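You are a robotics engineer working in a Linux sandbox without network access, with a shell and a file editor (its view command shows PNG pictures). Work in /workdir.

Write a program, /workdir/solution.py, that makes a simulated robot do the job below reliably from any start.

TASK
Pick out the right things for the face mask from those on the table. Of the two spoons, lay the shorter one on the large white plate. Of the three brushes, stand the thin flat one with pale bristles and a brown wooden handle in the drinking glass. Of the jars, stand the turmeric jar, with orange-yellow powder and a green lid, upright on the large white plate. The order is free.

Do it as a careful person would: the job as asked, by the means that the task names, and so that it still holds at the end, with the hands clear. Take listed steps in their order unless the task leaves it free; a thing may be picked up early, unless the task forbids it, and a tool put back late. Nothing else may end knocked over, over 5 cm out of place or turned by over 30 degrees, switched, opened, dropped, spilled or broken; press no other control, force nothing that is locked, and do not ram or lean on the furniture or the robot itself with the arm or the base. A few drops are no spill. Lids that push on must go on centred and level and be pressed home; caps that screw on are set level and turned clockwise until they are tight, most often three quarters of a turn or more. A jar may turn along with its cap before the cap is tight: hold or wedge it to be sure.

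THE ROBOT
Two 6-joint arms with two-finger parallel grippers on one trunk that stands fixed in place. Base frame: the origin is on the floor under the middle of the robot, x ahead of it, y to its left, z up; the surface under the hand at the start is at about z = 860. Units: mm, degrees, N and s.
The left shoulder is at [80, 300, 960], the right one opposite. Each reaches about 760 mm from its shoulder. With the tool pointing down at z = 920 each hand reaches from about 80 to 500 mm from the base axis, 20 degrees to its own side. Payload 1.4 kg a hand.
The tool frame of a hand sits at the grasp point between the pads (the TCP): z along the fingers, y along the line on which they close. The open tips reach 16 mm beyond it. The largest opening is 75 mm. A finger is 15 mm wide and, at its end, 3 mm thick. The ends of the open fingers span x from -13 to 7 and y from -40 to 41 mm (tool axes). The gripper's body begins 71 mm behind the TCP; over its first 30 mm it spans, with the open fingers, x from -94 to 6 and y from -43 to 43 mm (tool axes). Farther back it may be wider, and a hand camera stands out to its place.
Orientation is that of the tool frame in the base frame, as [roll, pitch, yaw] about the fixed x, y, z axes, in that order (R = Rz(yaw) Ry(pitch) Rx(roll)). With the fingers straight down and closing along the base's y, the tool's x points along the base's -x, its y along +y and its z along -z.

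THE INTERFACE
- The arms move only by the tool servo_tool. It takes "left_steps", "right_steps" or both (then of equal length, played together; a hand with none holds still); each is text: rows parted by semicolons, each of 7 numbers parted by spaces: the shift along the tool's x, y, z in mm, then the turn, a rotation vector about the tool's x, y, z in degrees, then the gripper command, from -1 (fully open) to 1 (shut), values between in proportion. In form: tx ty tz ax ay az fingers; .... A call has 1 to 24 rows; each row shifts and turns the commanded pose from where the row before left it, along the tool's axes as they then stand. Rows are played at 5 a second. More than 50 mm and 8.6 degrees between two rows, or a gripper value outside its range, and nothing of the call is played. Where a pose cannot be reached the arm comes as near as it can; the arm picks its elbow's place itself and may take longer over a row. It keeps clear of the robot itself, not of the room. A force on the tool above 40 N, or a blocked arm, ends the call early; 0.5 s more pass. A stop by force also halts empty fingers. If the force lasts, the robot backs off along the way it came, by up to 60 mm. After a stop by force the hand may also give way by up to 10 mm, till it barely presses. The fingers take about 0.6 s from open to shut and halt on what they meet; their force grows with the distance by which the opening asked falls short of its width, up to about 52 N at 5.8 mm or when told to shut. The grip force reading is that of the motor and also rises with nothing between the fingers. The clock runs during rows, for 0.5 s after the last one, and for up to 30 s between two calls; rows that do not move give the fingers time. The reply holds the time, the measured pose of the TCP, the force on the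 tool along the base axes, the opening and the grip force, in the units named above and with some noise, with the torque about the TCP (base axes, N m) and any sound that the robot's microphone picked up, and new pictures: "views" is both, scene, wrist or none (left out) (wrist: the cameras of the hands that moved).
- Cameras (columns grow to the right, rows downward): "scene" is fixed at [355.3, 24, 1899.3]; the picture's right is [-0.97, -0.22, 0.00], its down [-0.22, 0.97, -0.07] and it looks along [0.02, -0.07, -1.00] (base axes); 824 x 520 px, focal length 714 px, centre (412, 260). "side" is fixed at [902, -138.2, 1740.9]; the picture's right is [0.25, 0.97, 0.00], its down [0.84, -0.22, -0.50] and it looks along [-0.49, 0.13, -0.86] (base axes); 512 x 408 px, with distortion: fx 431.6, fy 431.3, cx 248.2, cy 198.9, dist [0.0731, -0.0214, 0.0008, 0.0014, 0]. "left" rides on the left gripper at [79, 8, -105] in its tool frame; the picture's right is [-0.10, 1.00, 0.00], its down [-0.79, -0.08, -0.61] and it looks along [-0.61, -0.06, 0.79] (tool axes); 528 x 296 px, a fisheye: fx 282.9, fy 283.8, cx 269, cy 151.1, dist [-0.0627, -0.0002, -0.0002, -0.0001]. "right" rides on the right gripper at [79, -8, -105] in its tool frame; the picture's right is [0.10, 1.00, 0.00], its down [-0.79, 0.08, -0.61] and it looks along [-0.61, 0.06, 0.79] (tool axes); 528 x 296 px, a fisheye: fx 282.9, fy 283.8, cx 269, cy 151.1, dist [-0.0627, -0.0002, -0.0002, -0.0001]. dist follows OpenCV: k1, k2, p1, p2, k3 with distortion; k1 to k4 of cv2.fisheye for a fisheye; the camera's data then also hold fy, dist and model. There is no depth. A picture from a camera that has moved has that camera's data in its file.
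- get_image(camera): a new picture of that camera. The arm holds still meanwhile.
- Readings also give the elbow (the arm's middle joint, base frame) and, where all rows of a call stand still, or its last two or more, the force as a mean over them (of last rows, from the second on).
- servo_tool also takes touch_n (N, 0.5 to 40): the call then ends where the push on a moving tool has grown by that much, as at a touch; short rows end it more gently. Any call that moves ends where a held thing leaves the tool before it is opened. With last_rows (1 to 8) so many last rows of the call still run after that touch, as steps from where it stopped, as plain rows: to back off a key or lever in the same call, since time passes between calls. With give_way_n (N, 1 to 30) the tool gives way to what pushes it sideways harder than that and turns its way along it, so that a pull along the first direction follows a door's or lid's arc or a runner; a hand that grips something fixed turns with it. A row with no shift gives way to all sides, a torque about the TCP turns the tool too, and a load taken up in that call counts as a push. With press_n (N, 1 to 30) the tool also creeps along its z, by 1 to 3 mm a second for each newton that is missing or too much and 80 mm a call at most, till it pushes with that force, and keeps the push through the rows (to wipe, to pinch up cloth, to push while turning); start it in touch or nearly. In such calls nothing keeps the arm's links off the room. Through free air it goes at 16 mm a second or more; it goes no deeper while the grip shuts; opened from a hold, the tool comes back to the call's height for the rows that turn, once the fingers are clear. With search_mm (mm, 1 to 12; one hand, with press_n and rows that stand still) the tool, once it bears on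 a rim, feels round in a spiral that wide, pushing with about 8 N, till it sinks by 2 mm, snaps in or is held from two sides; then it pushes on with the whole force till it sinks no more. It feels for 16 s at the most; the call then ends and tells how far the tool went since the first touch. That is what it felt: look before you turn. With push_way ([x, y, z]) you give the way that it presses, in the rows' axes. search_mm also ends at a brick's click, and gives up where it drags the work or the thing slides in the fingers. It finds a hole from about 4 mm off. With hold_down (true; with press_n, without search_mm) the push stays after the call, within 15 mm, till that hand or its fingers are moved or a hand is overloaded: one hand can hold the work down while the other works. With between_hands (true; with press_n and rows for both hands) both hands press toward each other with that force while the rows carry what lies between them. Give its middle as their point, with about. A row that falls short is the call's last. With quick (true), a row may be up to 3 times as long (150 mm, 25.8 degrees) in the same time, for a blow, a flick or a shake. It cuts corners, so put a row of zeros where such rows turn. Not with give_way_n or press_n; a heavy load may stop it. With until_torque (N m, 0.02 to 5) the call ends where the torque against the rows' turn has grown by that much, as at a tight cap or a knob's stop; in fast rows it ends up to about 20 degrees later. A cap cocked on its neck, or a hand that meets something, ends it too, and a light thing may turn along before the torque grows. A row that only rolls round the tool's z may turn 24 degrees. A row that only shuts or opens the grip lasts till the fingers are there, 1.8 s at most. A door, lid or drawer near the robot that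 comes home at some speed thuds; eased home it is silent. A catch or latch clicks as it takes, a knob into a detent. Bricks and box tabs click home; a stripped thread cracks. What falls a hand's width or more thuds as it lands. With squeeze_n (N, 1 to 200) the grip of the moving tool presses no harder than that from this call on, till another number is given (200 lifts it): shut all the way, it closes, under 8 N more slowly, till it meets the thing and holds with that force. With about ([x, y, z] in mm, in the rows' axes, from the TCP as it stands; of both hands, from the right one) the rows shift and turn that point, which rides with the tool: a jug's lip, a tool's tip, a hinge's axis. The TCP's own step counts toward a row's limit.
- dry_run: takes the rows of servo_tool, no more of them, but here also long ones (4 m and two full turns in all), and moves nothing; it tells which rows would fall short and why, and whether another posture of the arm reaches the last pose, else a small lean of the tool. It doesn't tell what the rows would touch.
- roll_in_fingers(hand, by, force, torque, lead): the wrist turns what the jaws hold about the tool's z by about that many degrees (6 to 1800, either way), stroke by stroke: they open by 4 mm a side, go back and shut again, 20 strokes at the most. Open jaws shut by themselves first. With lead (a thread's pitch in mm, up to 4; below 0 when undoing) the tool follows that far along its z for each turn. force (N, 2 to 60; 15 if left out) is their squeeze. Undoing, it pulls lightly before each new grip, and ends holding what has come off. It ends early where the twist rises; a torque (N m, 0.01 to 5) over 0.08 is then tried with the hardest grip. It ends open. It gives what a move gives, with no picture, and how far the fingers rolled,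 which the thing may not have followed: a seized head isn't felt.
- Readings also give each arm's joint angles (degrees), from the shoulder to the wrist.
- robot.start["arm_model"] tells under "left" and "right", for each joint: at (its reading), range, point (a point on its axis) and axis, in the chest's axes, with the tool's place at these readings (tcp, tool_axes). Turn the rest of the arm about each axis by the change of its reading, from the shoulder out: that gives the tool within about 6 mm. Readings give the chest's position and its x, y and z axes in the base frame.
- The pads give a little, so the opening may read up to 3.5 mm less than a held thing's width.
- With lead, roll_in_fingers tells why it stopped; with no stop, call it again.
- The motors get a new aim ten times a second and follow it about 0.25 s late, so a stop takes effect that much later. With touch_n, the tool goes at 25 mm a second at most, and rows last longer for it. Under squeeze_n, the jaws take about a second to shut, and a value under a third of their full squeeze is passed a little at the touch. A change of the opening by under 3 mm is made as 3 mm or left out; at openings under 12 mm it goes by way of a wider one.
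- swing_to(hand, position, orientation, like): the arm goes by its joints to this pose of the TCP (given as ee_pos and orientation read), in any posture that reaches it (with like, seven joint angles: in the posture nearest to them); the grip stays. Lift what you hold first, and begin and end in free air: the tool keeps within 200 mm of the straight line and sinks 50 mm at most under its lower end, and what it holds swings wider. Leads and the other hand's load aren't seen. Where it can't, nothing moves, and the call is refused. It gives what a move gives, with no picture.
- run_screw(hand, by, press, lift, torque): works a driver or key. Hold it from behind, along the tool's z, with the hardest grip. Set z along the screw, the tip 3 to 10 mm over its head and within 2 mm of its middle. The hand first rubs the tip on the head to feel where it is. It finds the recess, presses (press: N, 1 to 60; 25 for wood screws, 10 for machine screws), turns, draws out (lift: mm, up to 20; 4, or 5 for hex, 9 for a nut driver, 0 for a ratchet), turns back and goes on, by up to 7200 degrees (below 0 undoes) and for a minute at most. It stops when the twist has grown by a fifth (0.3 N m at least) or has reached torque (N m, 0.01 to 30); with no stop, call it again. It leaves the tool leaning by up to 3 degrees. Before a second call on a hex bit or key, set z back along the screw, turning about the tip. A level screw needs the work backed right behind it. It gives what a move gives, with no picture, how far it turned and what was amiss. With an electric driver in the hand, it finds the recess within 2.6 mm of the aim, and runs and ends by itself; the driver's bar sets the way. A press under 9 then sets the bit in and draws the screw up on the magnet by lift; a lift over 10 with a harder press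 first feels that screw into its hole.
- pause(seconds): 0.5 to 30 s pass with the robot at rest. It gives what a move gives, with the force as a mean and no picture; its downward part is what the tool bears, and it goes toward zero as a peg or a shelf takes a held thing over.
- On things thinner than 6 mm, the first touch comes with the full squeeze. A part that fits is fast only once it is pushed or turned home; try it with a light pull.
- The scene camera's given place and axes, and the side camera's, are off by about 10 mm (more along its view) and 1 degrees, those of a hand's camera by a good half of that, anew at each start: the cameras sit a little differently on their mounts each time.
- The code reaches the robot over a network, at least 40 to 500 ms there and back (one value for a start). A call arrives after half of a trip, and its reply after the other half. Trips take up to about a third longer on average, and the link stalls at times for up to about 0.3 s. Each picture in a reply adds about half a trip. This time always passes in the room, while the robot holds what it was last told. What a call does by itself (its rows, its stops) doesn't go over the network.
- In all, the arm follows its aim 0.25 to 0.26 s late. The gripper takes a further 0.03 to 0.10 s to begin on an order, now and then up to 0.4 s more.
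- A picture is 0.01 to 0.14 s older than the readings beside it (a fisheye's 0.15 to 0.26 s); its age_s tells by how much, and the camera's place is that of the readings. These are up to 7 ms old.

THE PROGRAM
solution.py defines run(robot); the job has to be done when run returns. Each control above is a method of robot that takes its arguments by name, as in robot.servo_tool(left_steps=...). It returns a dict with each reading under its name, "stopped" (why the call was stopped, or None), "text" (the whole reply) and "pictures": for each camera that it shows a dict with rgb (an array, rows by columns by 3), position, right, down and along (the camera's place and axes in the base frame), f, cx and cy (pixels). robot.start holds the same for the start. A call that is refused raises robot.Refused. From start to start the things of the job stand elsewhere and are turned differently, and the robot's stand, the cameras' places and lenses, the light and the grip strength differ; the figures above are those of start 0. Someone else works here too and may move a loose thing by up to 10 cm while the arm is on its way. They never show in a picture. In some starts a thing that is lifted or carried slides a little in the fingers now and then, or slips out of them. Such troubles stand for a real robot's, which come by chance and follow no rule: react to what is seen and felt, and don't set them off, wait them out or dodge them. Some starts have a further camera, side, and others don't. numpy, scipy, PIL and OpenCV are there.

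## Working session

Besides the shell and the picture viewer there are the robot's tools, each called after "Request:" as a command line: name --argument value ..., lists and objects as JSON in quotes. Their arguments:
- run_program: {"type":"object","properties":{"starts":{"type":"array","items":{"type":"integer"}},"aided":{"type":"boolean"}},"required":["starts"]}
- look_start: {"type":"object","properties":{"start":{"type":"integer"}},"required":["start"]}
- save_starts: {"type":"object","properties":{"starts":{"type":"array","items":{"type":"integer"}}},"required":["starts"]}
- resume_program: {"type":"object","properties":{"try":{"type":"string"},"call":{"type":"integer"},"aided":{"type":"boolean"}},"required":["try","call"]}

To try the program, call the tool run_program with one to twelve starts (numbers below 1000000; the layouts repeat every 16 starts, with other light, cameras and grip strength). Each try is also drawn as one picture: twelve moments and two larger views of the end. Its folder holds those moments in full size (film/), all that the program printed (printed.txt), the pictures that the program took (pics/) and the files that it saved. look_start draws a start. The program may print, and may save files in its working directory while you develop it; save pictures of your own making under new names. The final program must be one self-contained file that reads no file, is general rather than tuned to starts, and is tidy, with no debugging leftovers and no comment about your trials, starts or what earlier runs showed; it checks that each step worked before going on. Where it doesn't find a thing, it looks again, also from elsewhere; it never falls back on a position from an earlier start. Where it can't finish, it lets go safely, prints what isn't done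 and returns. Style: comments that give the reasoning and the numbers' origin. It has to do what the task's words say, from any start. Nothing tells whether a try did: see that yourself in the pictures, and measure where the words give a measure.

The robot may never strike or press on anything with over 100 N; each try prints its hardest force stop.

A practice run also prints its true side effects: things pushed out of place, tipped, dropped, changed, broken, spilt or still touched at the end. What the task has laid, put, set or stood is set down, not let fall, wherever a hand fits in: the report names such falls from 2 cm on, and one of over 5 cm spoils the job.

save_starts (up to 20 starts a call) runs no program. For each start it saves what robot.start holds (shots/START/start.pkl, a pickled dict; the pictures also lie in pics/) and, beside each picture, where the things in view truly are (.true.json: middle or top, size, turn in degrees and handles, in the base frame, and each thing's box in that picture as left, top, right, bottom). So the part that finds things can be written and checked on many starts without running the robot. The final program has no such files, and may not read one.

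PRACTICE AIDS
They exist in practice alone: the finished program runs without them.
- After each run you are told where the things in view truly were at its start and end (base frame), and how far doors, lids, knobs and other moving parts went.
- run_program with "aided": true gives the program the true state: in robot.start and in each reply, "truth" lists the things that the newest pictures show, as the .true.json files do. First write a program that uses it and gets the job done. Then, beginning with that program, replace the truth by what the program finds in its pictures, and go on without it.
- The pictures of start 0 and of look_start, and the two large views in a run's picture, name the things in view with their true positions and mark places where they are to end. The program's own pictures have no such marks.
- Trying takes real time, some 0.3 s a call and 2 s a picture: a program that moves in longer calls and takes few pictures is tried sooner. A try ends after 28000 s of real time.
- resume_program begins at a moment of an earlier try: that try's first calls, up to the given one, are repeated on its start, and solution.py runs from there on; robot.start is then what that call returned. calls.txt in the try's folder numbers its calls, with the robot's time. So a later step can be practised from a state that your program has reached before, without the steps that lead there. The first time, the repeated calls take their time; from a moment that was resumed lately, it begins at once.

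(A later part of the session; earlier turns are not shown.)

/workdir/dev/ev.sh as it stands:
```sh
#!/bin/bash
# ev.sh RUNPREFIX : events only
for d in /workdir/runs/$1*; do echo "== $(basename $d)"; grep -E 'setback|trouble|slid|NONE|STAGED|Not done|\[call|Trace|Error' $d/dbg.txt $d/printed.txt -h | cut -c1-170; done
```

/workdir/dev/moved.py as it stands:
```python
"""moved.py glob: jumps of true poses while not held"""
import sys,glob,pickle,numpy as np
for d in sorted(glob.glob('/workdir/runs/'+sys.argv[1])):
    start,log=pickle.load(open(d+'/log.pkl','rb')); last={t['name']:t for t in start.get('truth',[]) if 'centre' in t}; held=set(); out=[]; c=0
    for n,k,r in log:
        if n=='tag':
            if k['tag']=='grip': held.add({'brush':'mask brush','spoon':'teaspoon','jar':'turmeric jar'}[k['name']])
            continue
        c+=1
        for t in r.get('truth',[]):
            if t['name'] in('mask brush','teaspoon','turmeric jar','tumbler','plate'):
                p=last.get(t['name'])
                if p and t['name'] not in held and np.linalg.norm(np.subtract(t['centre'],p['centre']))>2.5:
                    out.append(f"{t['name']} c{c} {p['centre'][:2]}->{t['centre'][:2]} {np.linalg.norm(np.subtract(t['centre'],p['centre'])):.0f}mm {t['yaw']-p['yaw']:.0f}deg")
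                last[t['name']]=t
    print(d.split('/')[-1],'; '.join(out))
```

Request:
run_program --starts '[7,18,20,21,22,24,25,26,27,28,29,30]' --aided true

```text
start 7: the program ran to its end; ended at 251 s after 160 calls; force stops 0; side effects: none; picture: runs/017_start7/film.png
truly, at the start (base frame, mm): mask brush middle [612.0, -102.0, 864.0], turned -32.0 degrees; tumbler middle [590.0, 10.0, 906.0], turned -90.0 degrees; turmeric jar middle [444.0, 89.0, 906.0], turned 92.0 degrees; plate middle [667.0, 189.0, 871.0], turned -175.0 degrees; teaspoon middle [416.0, 329.0, 867.0], turned -63.0 degrees; makeup brush middle [570.0, -200.0, 876.0], turned 0.0 degrees; lid middle [444.0, 89.0, 949.0], turned 92.0 degrees; kitchen scale tare button middle [640.0, -459.0, 879.0], slid to -0.0 (shut 0.0, open 2.0); kitchen scale middle [730.0, -410.0, 869.0], turned -94.0 degrees; small glass bowl middle [690.0, 450.0, 884.0], turned -90.0 degrees; makeup brush middle [790.0, -230.0, 876.0], turned 0.0 degrees; green clay jar middle [750.0, -50.0, 906.0], turned -90.0 degrees; lid middle [750.0, -50.0, 949.0], turned -90.0 degrees
truly, at the end (base frame, mm): mask brush middle [611.0, 13.0, 938.0], turned 19.0 degrees; tumbler middle [590.0, 10.0, 906.0], turned -90.0 degrees; turmeric jar middle [640.0, 197.0, 912.0], turned 82.0 degrees; plate middle [667.0, 189.0, 871.0], turned -175.0 degrees; teaspoon middle [713.0, 186.0, 873.0], turned -92.0 degrees; kitchen scale tare button middle [640.0, -459.0, 879.0], slid to -0.0 (shut 0.0, open 2.0)
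truly, parts that move: kitchen scale tare button slides from 0 (shut) to 2 (open) mm: -0 at the start, -0 to -0 on the way, -0 at the end

start 18: the program ran to its end; ended at 472 s after 231 calls; force stops 0; side effects: none; picture: runs/017_start18/film.png
truly, at the start (base frame, mm): mask brush middle [495.0, -198.0, 864.0], turned 150.0 degrees; tumbler middle [658.0, -217.0, 906.0], turned 84.0 degrees; turmeric jar middle [419.0, -41.0, 906.0], turned 173.0 degrees; plate middle [669.0, 58.0, 871.0], turned 134.0 degrees; teaspoon middle [435.0, 230.0, 867.0], turned -82.0 degrees; makeup brush middle [620.0, -300.0, 876.0], turned 0.0 degrees; lid middle [419.0, -41.0, 949.0], turned 173.0 degrees; small glass bowl middle [740.0, 350.0, 884.0], turned -90.0 degrees; kitchen scale tare button middle [690.0, -559.0, 879.0], slid to -0.0 (shut 0.0, open 2.0); green clay jar middle [800.0, -150.0, 906.0], turned -90.0 degrees; lid middle [800.0, -150.0, 949.0], turned -90.0 degrees; tea strainer middle [730.0, 550.0, 884.0], turned 75.0 degrees; kitchen scale middle [780.0, -510.0, 869.0], turned -94.0 degrees
truly, at the end (base frame, mm): mask brush middle [678.0, -214.0, 937.0], turned 4.0 degrees; tumbler middle [658.0, -217.0, 906.0], turned 85.0 degrees; turmeric jar middle [632.0, 60.0, 912.0], turned -157.0 degrees; plate middle [669.0, 58.0, 871.0], turned 134.0 degrees; teaspoon middle [686.0, 16.0, 874.0], turned 48.0 degrees
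truly, parts that move: kitchen scale tare button slides from 0 (shut) to 2 (open) mm: -0 at the start, -0 to -0 on the way, -0 at the end

start 20: the program ran to its end; ended at 324 s after 153 calls; force stops 0; side effects: jar turmeric tipped; jar turmeric was dropped, not set down; picture: runs/017_start20/film.png
truly, at the start (base frame, mm): mask brush middle [458.0, -227.0, 864.0], turned 129.0 degrees; tumbler middle [621.0, -109.0, 906.0], turned 6.0 degrees; turmeric jar middle [445.0, -41.0, 906.0], turned -167.0 degrees; plate middle [654.0, 83.0, 871.0], turned 81.0 degrees; teaspoon middle [418.0, 194.0, 867.0], turned -86.0 degrees; makeup brush middle [620.0, -350.0, 876.0], turned 0.0 degrees; lid middle [445.0, -41.0, 949.0], turned -167.0 degrees; small glass bowl middle [740.0, 300.0, 884.0], turned -90.0 degrees; tea strainer middle [730.0, 500.0, 884.0], turned 75.0 degrees; green clay jar middle [800.0, -200.0, 906.0], turned -90.0 degrees; lid middle [800.0, -200.0, 949.0], turned -90.0 degrees; kitchen scale tare button middle [690.0, -609.0, 879.0], slid to -0.0 (shut 0.0, open 2.0)
truly, at the end (base frame, mm): mask brush middle [632.0, -92.0, 937.0], turned 57.0 degrees; tumbler middle [621.0, -109.0, 906.0], turned 6.0 degrees; turmeric jar middle [499.0, 98.0, 891.0], turned -164.0 degrees; plate middle [654.0, 83.0, 871.0], turned 81.0 degrees; teaspoon middle [693.0, 76.0, 873.0], turned -92.0 degrees
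truly, parts that move: kitchen scale tare button slides from 0 (shut) to 2 (open) mm: -0 at the start, -0 to -0 on the way, -0 at the end

start 21: the program ran to its end; ended at 317 s after 199 calls; force stops 0; side effects: none; picture: runs/017_start21/film.png
truly, at the start (base frame, mm): mask brush middle [409.0, -109.0, 864.0], turned 6.0 degrees; tumbler middle [509.0, -3.0, 906.0], turned -59.0 degrees; turmeric jar middle [374.0, -32.0, 906.0], turned 3.0 degrees; plate middle [584.0, 181.0, 871.0], turned 87.0 degrees; teaspoon middle [428.0, 289.0, 867.0], turned 99.0 degrees; makeup brush middle [520.0, -200.0, 876.0], turned 0.0 degrees; kitchen scale tare button middle [590.0, -459.0, 879.0], slid to -0.0 (shut 0.0, open 2.0); lid middle [374.0, -32.0, 949.0], turned 3.0 degrees; kitchen scale middle [680.0, -410.0, 869.0], turned -94.0 degrees; small glass bowl middle [640.0, 450.0, 884.0], turned -90.0 degrees; makeup brush middle [740.0, -230.0, 876.0], turned 0.0 degrees; green clay jar middle [700.0, -50.0, 906.0], turned -90.0 degrees; lid middle [700.0, -50.0, 949.0], turned -90.0 degrees
truly, at the end (base frame, mm): mask brush middle [520.0, 14.0, 938.0], turned 51.0 degrees; tumbler middle [509.0, -3.0, 906.0], turned -59.0 degrees; turmeric jar middle [635.0, 165.0, 912.0], turned 42.0 degrees; plate middle [584.0, 181.0, 871.0], turned 87.0 degrees; teaspoon middle [570.0, 184.0, 873.0], turned -108.0 degrees; kitchen scale tare button middle [590.0, -459.0, 879.0], slid to -0.0 (shut 0.0, open 2.0); small glass bowl middle [640.0, 450.0, 884.0], turned -90.0 degrees; tea strainer middle [630.0, 650.0, 884.0], turned 75.0 degrees; makeup brush middle [520.0, -200.0, 876.0], turned 0.0 degrees
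truly, parts that move: kitchen scale tare button slides from 0 (shut) to 2 (open) mm: -0 at the start, -0 to -0 on the way, -0 at the end

start 22: the program ran to its end; ended at 228 s after 137 calls; force stops 0; side effects: none; picture: runs/017_start22/film.png
truly, at the start (base frame, mm): mask brush middle [383.0, -338.0, 864.0], turned -15.0 degrees; tumbler middle [427.0, -116.0, 906.0], turned -166.0 degrees; turmeric jar middle [386.0, -248.0, 906.0], turned -7.0 degrees; plate middle [612.0, -13.0, 871.0], turned 6.0 degrees; teaspoon middle [449.0, 163.0, 867.0], turned -13.0 degrees; makeup brush middle [520.0, -400.0, 876.0], turned 0.0 degrees; lid middle [386.0, -248.0, 949.0], turned -7.0 degrees; green clay jar middle [700.0, -250.0, 906.0], turned -90.0 degrees; lid middle [700.0, -250.0, 949.0], turned -90.0 degrees; small glass bowl middle [640.0, 250.0, 884.0], turned -90.0 degrees; makeup brush middle [740.0, -430.0, 876.0], turned 0.0 degrees; tea strainer middle [630.0, 450.0, 884.0], turned 75.0 degrees; spoon middle [740.0, -30.0, 869.0], turned -90.0 degrees; kitchen scale middle [680.0, -610.0, 869.0], turned -94.0 degrees; cucumber half middle [850.0, -244.0, 879.0], turned -90.0 degrees; kitchen scale tare button middle [590.0, -659.0, 879.0], slid to -0.0 (shut 0.0, open 2.0)
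truly, at the end (base frame, mm): mask brush middle [444.0, -105.0, 938.0], turned 27.0 degrees; tumbler middle [427.0, -116.0, 906.0], turned -166.0 degrees; turmeric jar middle [549.0, -12.0, 912.0], turned -53.0 degrees; plate middle [563.0, 24.0, 871.0], turned 5.0 degrees; teaspoon middle [573.0, 56.0, 873.0], turned -8.0 degrees; makeup brush middle [520.0, -400.0, 876.0], turned 0.0 degrees; kitchen scale tare button middle [590.0, -659.0, 879.0], slid to -0.0 (shut 0.0, open 2.0); tea strainer middle [630.0, 450.0, 884.0], turned 75.0 degrees; sponge middle [630.0, 620.0, 876.0]
truly, parts that move: kitchen scale tare button slides from 0 (shut) to 2 (open) mm: -0 at the start, -0 to -0 on the way, -0 at the end

start 24: the program ran to its end; ended at 284 s after 165 calls; force stops 0; side effects: none; picture: runs/017_start24/film.png
truly, at the start (base frame, mm): mask brush middle [511.0, -111.0, 864.0], turned 79.0 degrees; tumbler middle [684.0, -123.0, 906.0], turned 75.0 degrees; turmeric jar middle [482.0, 54.0, 906.0], turned 152.0 degrees; plate middle [676.0, 151.0, 871.0], turned -9.0 degrees; teaspoon middle [455.0, 251.0, 867.0], turned 93.0 degrees; makeup brush middle [620.0, -250.0, 876.0], turned 0.0 degrees; lid middle [482.0, 54.0, 949.0], turned 152.0 degrees; small glass bowl middle [740.0, 400.0, 884.0], turned -90.0 degrees; kitchen scale tare button middle [690.0, -509.0, 879.0], slid to -0.0 (shut 0.0, open 2.0); kitchen scale middle [780.0, -460.0, 869.0], turned -94.0 degrees
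truly, at the end (base frame, mm): mask brush middle [704.0, -121.0, 938.0], turned 13.0 degrees; tumbler middle [684.0, -123.0, 906.0], turned 75.0 degrees; turmeric jar middle [650.0, 173.0, 912.0], turned 162.0 degrees; plate middle [676.0, 151.0, 871.0], turned -9.0 degrees; teaspoon middle [706.0, 151.0, 873.0], turned -112.0 degrees
truly, parts that move: kitchen scale tare button slides from 0 (shut) to 2 (open) mm: -0 at the start, -0 to -0 on the way, -0 at the end

start 25: the program ran to its end; ended at 226 s after 147 calls; force stops 0; side effects: none; picture: runs/017_start25/film.png
truly, at the start (base frame, mm): mask brush middle [449.0, -232.0, 864.0], turned -83.0 degrees; tumbler middle [669.0, -104.0, 906.0], turned -34.0 degrees; turmeric jar middle [514.0, -84.0, 906.0], turned 157.0 degrees; plate middle [720.0, 99.0, 871.0], turned -13.0 degrees; teaspoon middle [462.0, 135.0, 867.0], turned -61.0 degrees; makeup brush middle [620.0, -300.0, 876.0], turned 0.0 degrees; lid middle [514.0, -84.0, 949.0], turned 157.0 degrees; small glass bowl middle [740.0, 350.0, 884.0], turned -90.0 degrees; kitchen scale tare button middle [690.0, -559.0, 879.0], slid to -0.0 (shut 0.0, open 2.0); green clay jar middle [800.0, -150.0, 906.0], turned -90.0 degrees; kitchen scale middle [780.0, -510.0, 869.0], turned -94.0 degrees; lid middle [800.0, -150.0, 949.0], turned -90.0 degrees; tea strainer middle [730.0, 550.0, 884.0], turned 75.0 degrees
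truly, at the end (base frame, mm): mask brush middle [689.0, -107.0, 937.0], turned -4.0 degrees; tumbler middle [669.0, -104.0, 906.0], turned -33.0 degrees; turmeric jar middle [683.0, 143.0, 912.0], turned 177.0 degrees; plate middle [720.0, 99.0, 871.0], turned -13.0 degrees; teaspoon middle [731.0, 97.0, 873.0], turned 33.0 degrees
truly, parts that move: kitchen scale tare button slides from 0 (shut) to 2 (open) mm: -0 at the start, -0 to -0 on the way, -0 at the end

start 26: the program ran to its end; ended at 216 s after 124 calls; force stops 0; side effects: none; picture: runs/017_start26/film.png
truly, at the start (base frame, mm): mask brush middle [459.0, -315.0, 864.0], turned 49.0 degrees; tumbler middle [588.0, -220.0, 906.0], turned 114.0 degrees; turmeric jar middle [440.0, -102.0, 906.0], turned 87.0 degrees; plate middle [651.0, -4.0, 871.0], turned 8.0 degrees; teaspoon middle [432.0, 97.0, 867.0], turned 121.0 degrees; small glass bowl middle [740.0, 200.0, 884.0], turned -90.0 degrees; tea strainer middle [730.0, 400.0, 884.0], turned 75.0 degrees; makeup brush middle [620.0, -450.0, 876.0], turned 0.0 degrees; lid middle [440.0, -102.0, 949.0], turned 87.0 degrees; kitchen scale tare button middle [690.0, -709.0, 879.0], slid to -0.0 (shut 0.0, open 2.0); sponge middle [730.0, 570.0, 876.0]
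truly, at the end (base frame, mm): mask brush middle [595.0, -202.0, 937.0], turned 58.0 degrees; tumbler middle [586.0, -220.0, 906.0], turned 112.0 degrees; turmeric jar middle [630.0, 27.0, 912.0], turned 105.0 degrees; plate middle [651.0, -4.0, 871.0], turned 8.0 degrees; teaspoon middle [670.0, -33.0, 873.0], turned -155.0 degrees; makeup brush middle [620.0, -450.0, 876.0], turned 0.0 degrees
truly, parts that move: kitchen scale tare button slides from 0 (shut) to 2 (open) mm: -0 at the start, -0 to -0 on the way, -0 at the end

start 27: the program ran to its end; ended at 241 s after 128 calls; force stops 0; side effects: none; picture: runs/017_start27/film.png
truly, at the start (base frame, mm): mask brush middle [393.0, -193.0, 864.0], turned 50.0 degrees; tumbler middle [581.0, -8.0, 906.0], turned -122.0 degrees; turmeric jar middle [462.0, -41.0, 906.0], turned -60.0 degrees; plate middle [651.0, 207.0, 871.0], turned 98.0 degrees; teaspoon middle [372.0, 249.0, 867.0], turned 66.0 degrees; makeup brush middle [570.0, -200.0, 876.0], turned 0.0 degrees; lid middle [462.0, -41.0, 949.0], turned -60.0 degrees; kitchen scale tare button middle [640.0, -459.0, 879.0], slid to -0.0 (shut 0.0, open 2.0); small glass bowl middle [690.0, 450.0, 884.0], turned -90.0 degrees; kitchen scale middle [730.0, -410.0, 869.0], turned -94.0 degrees; spoon middle [790.0, 170.0, 869.0], turned -90.0 degrees; makeup brush middle [790.0, -230.0, 876.0], turned 0.0 degrees; green clay jar middle [750.0, -50.0, 906.0], turned -90.0 degrees; lid middle [750.0, -50.0, 949.0], turned -90.0 degrees
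truly, at the end (base frame, mm): mask brush middle [583.0, 13.0, 937.0], turned 89.0 degrees; tumbler middle [581.0, -8.0, 906.0], turned -122.0 degrees; turmeric jar middle [616.0, 226.0, 912.0], turned -69.0 degrees; plate middle [651.0, 207.0, 871.0], turned 97.0 degrees; teaspoon middle [675.0, 187.0, 873.0], turned -124.0 degrees; kitchen scale tare button middle [640.0, -459.0, 879.0], slid to -0.0 (shut 0.0, open 2.0)
truly, parts that move: kitchen scale tare button slides from 0 (shut) to 2 (open) mm: -0 at the start, -0 to -0 on the way, -0 at the end

start 28: the program ran to its end; ended at 167 s after 113 calls; force stops 0; side effects: none; picture: runs/017_start28/film.png
truly, at the start (base frame, mm): mask brush middle [417.0, -284.0, 864.0], turned 4.0 degrees; tumbler middle [471.0, -168.0, 906.0], turned 36.0 degrees; turmeric jar middle [416.0, -32.0, 906.0], turned -153.0 degrees; plate middle [632.0, 53.0, 871.0], turned -165.0 degrees; teaspoon middle [355.0, 235.0, 867.0], turned 115.0 degrees; small glass bowl middle [640.0, 300.0, 884.0], turned -90.0 degrees; kitchen scale tare button middle [590.0, -609.0, 879.0], slid to -0.0 (shut 0.0, open 2.0); makeup brush middle [520.0, -350.0, 876.0], turned 0.0 degrees; tea strainer middle [630.0, 500.0, 884.0], turned 75.0 degrees; lid middle [416.0, -32.0, 949.0], turned -153.0 degrees; kitchen scale middle [680.0, -560.0, 869.0], turned -94.0 degrees; large glass bowl middle [800.0, 335.0, 895.0], turned -90.0 degrees; sponge middle [630.0, 670.0, 876.0]
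truly, at the end (base frame, mm): mask brush middle [491.0, -173.0, 938.0], turned -22.0 degrees; tumbler middle [471.0, -168.0, 906.0], turned 36.0 degrees; turmeric jar middle [599.0, 62.0, 912.0], turned -143.0 degrees; plate middle [632.0, 53.0, 871.0], turned -165.0 degrees; teaspoon middle [666.0, 30.0, 873.0], turned 60.0 degrees; makeup brush middle [520.0, -350.0, 876.0], turned 0.0 degrees; kitchen scale tare button middle [590.0, -609.0, 879.0], slid to -0.0 (shut 0.0, open 2.0); tea strainer middle [630.0, 500.0, 884.0], turned 75.0 degrees; sponge middle [630.0, 670.0, 876.0]; kitchen scale middle [680.0, -560.0, 869.0], turned -94.0 degrees
truly, parts that move: kitchen scale tare button slides from 0 (shut) to 2 (open) mm: -0 at the start, -0 to -0 on the way, -0 at the end

start 29: the program ran to its end; ended at 282 s after 153 calls; force stops 0; side effects: none; picture: runs/017_start29/film.png
truly, at the start (base frame, mm): mask brush middle [419.0, -196.0, 864.0], turned -156.0 degrees; tumbler middle [632.0, -211.0, 906.0], turned 83.0 degrees; turmeric jar middle [463.0, 34.0, 906.0], turned -82.0 degrees; plate middle [681.0, 105.0, 871.0], turned 6.0 degrees; teaspoon middle [483.0, 163.0, 867.0], turned -88.0 degrees; makeup brush middle [570.0, -300.0, 876.0], turned 0.0 degrees; lid middle [463.0, 34.0, 949.0], turned -82.0 degrees; small glass bowl middle [690.0, 350.0, 884.0], turned -90.0 degrees; kitchen scale tare button middle [640.0, -559.0, 879.0], slid to -0.0 (shut 0.0, open 2.0); green clay jar middle [750.0, -150.0, 906.0], turned -90.0 degrees; lid middle [750.0, -150.0, 949.0], turned -90.0 degrees; kitchen scale middle [730.0, -510.0, 869.0], turned -94.0 degrees; tea strainer middle [680.0, 550.0, 884.0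], turned 75.0 degrees; makeup brush middle [790.0, -330.0, 876.0], turned 0.0 degrees
truly, at the end (base frame, mm): mask brush middle [650.0, -202.0, 937.0], turned 30.0 degrees; tumbler middle [632.0, -211.0, 906.0], turned 84.0 degrees; turmeric jar middle [653.0, 122.0, 912.0], turned -62.0 degrees; plate middle [681.0, 105.0, 871.0], turned 5.0 degrees; teaspoon middle [721.0, 103.0, 873.0], turned -100.0 degrees; kitchen scale tare button middle [640.0, -559.0, 879.0], slid to -0.0 (shut 0.0, open 2.0); makeup brush middle [570.0, -300.0, 876.0], turned 0.0 degrees
truly, parts that move: kitchen scale tare button slides from 0 (shut) to 2 (open) mm: -0 at the start, -0 to -0 on the way, -0 at the end

start 30: the program ran to its end; ended at 169 s after 119 calls; force stops 0; side effects: none; picture: runs/017_start30/film.png
truly, at the start (base frame, mm): mask brush middle [406.0, -195.0, 864.0], turned 58.0 degrees; tumbler middle [643.0, -137.0, 906.0], turned -148.0 degrees; turmeric jar middle [507.0, -98.0, 906.0], turned -5.0 degrees; plate middle [655.0, 141.0, 871.0], turned 5.0 degrees; teaspoon middle [454.0, 136.0, 867.0], turned -117.0 degrees; makeup brush middle [570.0, -300.0, 876.0], turned 0.0 degrees; lid middle [507.0, -98.0, 949.0], turned -5.0 degrees; small glass bowl middle [690.0, 350.0, 884.0], turned -90.0 degrees; kitchen scale tare button middle [640.0, -559.0, 879.0], slid to -0.0 (shut 0.0, open 2.0); green clay jar middle [750.0, -150.0, 906.0], turned -90.0 degrees; lid middle [750.0, -150.0, 949.0], turned -90.0 degrees; kitchen scale middle [730.0, -510.0, 869.0], turned -94.0 degrees; tea strainer middle [680.0, 550.0, 884.0], turned 75.0 degrees; makeup brush middle [790.0, -330.0, 876.0], turned 0.0 degrees
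truly, at the end (base frame, mm): mask brush middle [661.0, -126.0, 938.0], turned 43.0 degrees; tumbler middle [643.0, -137.0, 906.0], turned -148.0 degrees; turmeric jar middle [634.0, 173.0, 912.0], turned 5.0 degrees; plate middle [655.0, 141.0, 871.0], turned 5.0 degrees; teaspoon middle [673.0, 114.0, 873.0], turned -148.0 degrees; kitchen scale tare button middle [640.0, -559.0, 879.0], slid to -0.0 (shut 0.0, open 2.0); makeup brush middle [570.0, -300.0, 876.0], turned 0.0 degrees
truly, parts that move: kitchen scale tare button slides from 0 (shut) to 2 (open) mm: -0 at the start, -0 to -0 on the way, -0 at the end
```

```bash
cd /workdir; dev/ev.sh 017; python3 dev/moved.py '017*' | sed 's/[a-z ]* c[0-9]* [^;]* [0-9]mm [-0-9]*deg;\?//g'; sed -n '/ plan jar/,$p' runs/017_start20/dbg.txt | cut -c1-150 | grep -v 'note [pgsb]' | head -50
```

```text
== 017_start18
 73 t127 plan brush right cost 0.17 lean 10 STAGED
205 t402 plan  NONE
229 t470 plan  NONE
Not done: lay the shorter spoon on the plate
== 017_start20
  9 t20 setback spoon the spoon is not where it was at [400.5 199.4 917.8] op 38.0
 69 t131 setback jar stopped in row 5 (left hand): the held thing left the tool; the commanded pose is now the measured one at [546.   25.4 975.4] op 0.0
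 74 t146 setback jar the jar has to be taken another way at [ 433.3  141.5 1003.9] op 74.9
 80 t162 setback jar the jar has to be taken another way at [ 432.6  139.7 1003.9] op 74.9
 86 t179 setback jar the jar has to be taken another way at [ 460.1  122.3 1004. ] op 74.9
 92 t196 setback jar the jar has to be taken another way at [ 462.7  121.4 1004.8] op 74.9
 98 t212 setback jar the jar has to be taken another way at [ 460.9  121.8 1005.2] op 74.9
104 t229 setback jar the jar has to be taken another way at [ 459.5  122.2 1004.2] op 74.9
110 t246 setback jar the jar has to be taken another way at [ 437.1  137.7 1006.9] op 74.9
Not done: stand the turmeric jar on the plate
== 017_start21
 19 t27 setback spoon the spoon may have been moved at [433.1 297.5 879.5] op 37.8
102 t164 setback brush the brush has to be taken another way at [ 373.9 -115.7  948. ] op 74.9
106 t172 plan brush right cost 0.25 lean 25 STAGED
110 t183 setback brush the brush is not where it was at [405.7 -89.6 912.8] op 32.0
114 t191 plan brush right cost 0.37 lean 10 STAGED
== 017_start22
 24 t43 setback spoon stopped in row 4 (left hand): the held thing left the tool; the commanded pose is now the measured one at [486.4 124.3 930.5] op 0.0
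== 017_start24
 79 t136 plan brush right cost 0.26 lean 25 STAGED
120 t207 setback brush the brush is not where it was at [ 441.9 -166.7  915. ] op 31.9
== 017_start25
 21 t33 setback spoon the spoon may have been moved at [452.6 150.4 870.8] op 38.1
== 017_start26
== 017_start27
  9 t20 setback spoon the spoon is not where it was at [359.7 259.4 919.2] op 38.0
== 017_start28
== 017_start29
 72 t137 plan brush right cost 0.18 lean -0 STAGED
== 017_start30
== 017_start7
  9 t18 setback spoon the spoon is not where it was at [403.5 327.  917.7] op 38.0
 84 t136 plan brush right cost 0.63 lean 40 STAGED
017_start18 mask brush c91 [495.0, -198.0]->[490.0, -207.0] 10mm 0deg
017_start20 teaspoon c8 [418.0, 194.0]->[430.0, 97.0] 98mm 1deg;
017_start21 mask brush c109 [409.0, -109.0]->[445.0, -159.0] 62mm -8deg; mask brush c130 [445.0, -159.0]->[446.0, -145.0] 14mm 2deg
017_start22 plate c24 [612.0, -13.0]->[563.0, 24.0] 61mm -1deg;
017_start24
017_start25
017_start26
017_start27 teaspoon c8 [372.0, 249.0]->[447.0, 241.0] 75mm -7deg; teaspoon c9 [447.0, 241.0]->[468.0, 238.0] 21mm 1deg; teaspoon c30 [468.0, 238.0]->[459.0, 244.0] 11mm -3deg;
017_start28
017_start29
017_start30
017_start7 teaspoon c8 [416.0, 329.0]->[452.0, 394.0] 74mm 8deg; teaspoon c9 [452.0, 394.0]->[456.0, 403.0] 10mm 2deg;
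 52 t99 plan jar left cost 0.04 lean 46 direct
 54 t104 locate jar q0.81 [448.2 -39.4 850.2] y0 d[10.  -8.8 -9.8] TRUE [445. -41. 906.] y-167 t0
 57 t109 locate jar q0.67 [449.  -41.2 852.8] y0 d[ 0.8 -1.8  2.6] TRUE [445. -41. 906.] y-167 t0
 62 t117 locate jar q0.92 [448.3 -39.1 856.1] y0 d[-0.7  2.1  3.3] TRUE [445. -41. 906.] y-167 t0
 62 t117 off jar [-0.7 -1.3 -7. ]
 62 t117 offset jar [ -3. -11.  -0.]
 63 t120 grip jar 61.1 F51.1 offset [-7.7 -7.1]
 69 t131 setback jar stopped in row 5 (left hand): the held thing left the tool; the commanded pose is now the measured one at [546.   25.4 975.4] op 
   note jar [1.11] [516.  61. 890.]
 72 t138 survey p[659.  84.] g[ 621. -109.] j[516.  61.] sD[699.  79.] b[ 454. -225.]
 72 t138 plan jar left cost 1.57 lean 54 direct
 74 t146 locate jar q1.11 [509.1  52.4 890. ] y109 d[-6.5 -8.6  0. ] TRUE [499.  98. 891.] y-164 t90
 74 t146 setback jar the jar has to be taken another way at [ 433.3  141.5 1003.9] op 74.9
   note jar [1.11] [516.  61. 890.]
 78 t155 survey p[659.  84.] g[ 621. -109.] j[516.  61.] sD[699.  80.] b[ 454. -225.]
 78 t155 plan jar left cost 1.57 lean 54 direct
 80 t162 locate jar q1.14 [509.1  52.4 890. ] y109 d[-6.5 -8.6  0. ] TRUE [499.  98. 891.] y-164 t90
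 80 t162 setback jar the jar has to be taken another way at [ 432.6  139.7 1003.9] op 74.9
   note jar [1.12] [514.  60. 890.]
 84 t171 survey p[659.  84.] g[ 621. -109.] j[514.  60.] sD[699.  79.] b[ 454. -225.]
 84 t171 plan jar left cost 1.11 lean 50 direct
 86 t179 locate jar q1.32 [509.7  51.9 890. ] y108 d[-4.  -8.3  0. ] TRUE [499.  98. 891.] y-164 t90
 86 t179 setback jar the jar has to be taken another way at [ 460.1  122.3 1004. ] op 74.9
   note jar [1.12] [514.  60. 890.]
 90 t188 survey p[659.  84.] g[ 621. -109.] j[514.  60.] sD[699.  79.] b[ 455. -226.]
 90 t188 plan jar left cost 1.11 lean 50 direct
 92 t196 locate jar q1.29 [509.7  51.9 890. ] y108 d[-4.  -8.3  0. ] TRUE [499.  98. 891.] y-164 t90
 92 t196 setback jar the jar has to be taken another way at [ 462.7  121.4 1004.8] op 74.9
   note jar [1.12] [514.  60. 890.]
 96 t205 survey p[659.  84.] g[ 621. -109.] j[514.  60.] sD[699.  79.] b[ 455. -226.]
 96 t205 plan jar left cost 1.11 lean 50 direct
 98 t212 locate jar q1.30 [509.7  50.9 890. ] y108 d[-4.  -9.3  0. ] TRUE [499.  98. 891.] y-164 t90
 98 t212 setback jar the jar has to be taken another way at [ 460.9  121.8 1005.2] op 74.9
   note jar [1.12] [514.  60. 890.]
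102 t222 survey p[659.  84.] g[ 621. -109.] j[514.  60.] sD[699.  79.] b[ 454. -225.]
102 t222 plan jar left cost 1.11 lean 50 direct
104 t229 locate jar q1.30 [509.7  51.9 890. ] y108 d[-4.  -8.3  0. ] TRUE [499.  98. 891.] y-164 t90
104 t229 setback jar the jar has to be taken another way at [ 459.5  122.2 1004.2] op 74.9
   note jar [1.12] [516.  61. 890.]
108 t239 survey p[659.  84.] g[ 621. -109.] j[516.  61.] sD[699.  79.] b[ 455. -226.]
108 t239 plan jar left cost 1.57 lean 54 direct
110 t246 locate jar q1.16 [509.1  52.4 890. ] y109 d[-6.5 -8.6  0. ] TRUE [499.  98. 891.] y-164 t90
110 t246 setback jar the jar has to be taken another way at [ 437.1  137.7 1006.9] op 74.9
   note jar [1.11] [516.  61. 890.]
114 t255 survey p[659.  84.] g[ 621. -109.] j[516.  61.] sD[699.  79.] b[ 455. -226.]
114 t255 plan brush right cost 0.37 lean -15 direct
117 t264 locate brush q0.98 [ 458.1 -221.8  860. ] y128 d[3.3 3.8 0. ] TRUE [ 458. -227.  864.] y129 t0
119 t267 locate brush q0.69 [ 455.2 -224.   860. ] y130 d[-2.7 -2.1  0. ] TRUE [ 458. -227.  864.] y129 t0
129 t279 locate brush q0.65 [ 455.8 -225.8  863. ] y129 d[ 0.6 -1.8  3. ] TRUE [ 458. -227.  864.] y129 t0
129 t279 off brush [ 2.3 -1.3 -0. ]
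```

View /workdir/runs/017_start20/film.png

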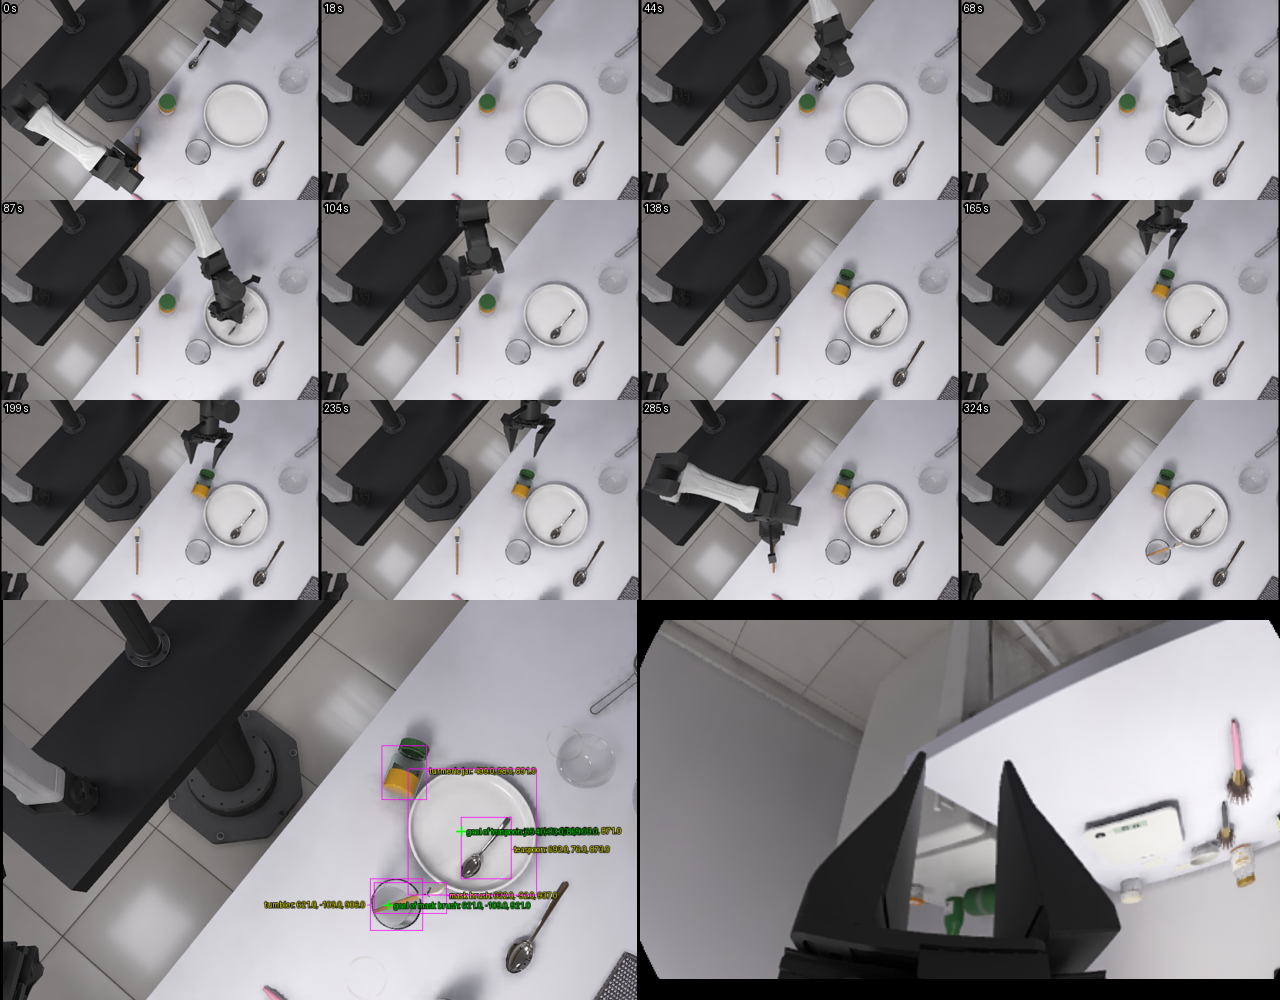

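```bash
cd /workdir; wc -l dev/src/*
```

```text
   84 dev/src/00_head.py
  123 dev/src/10_arm.py
  521 dev/src/20_vision.py
   94 dev/src/25_world.py
  293 dev/src/30_plan.py
  183 dev/src/40_hand.py
  378 dev/src/50_job.py
 1676 total
```

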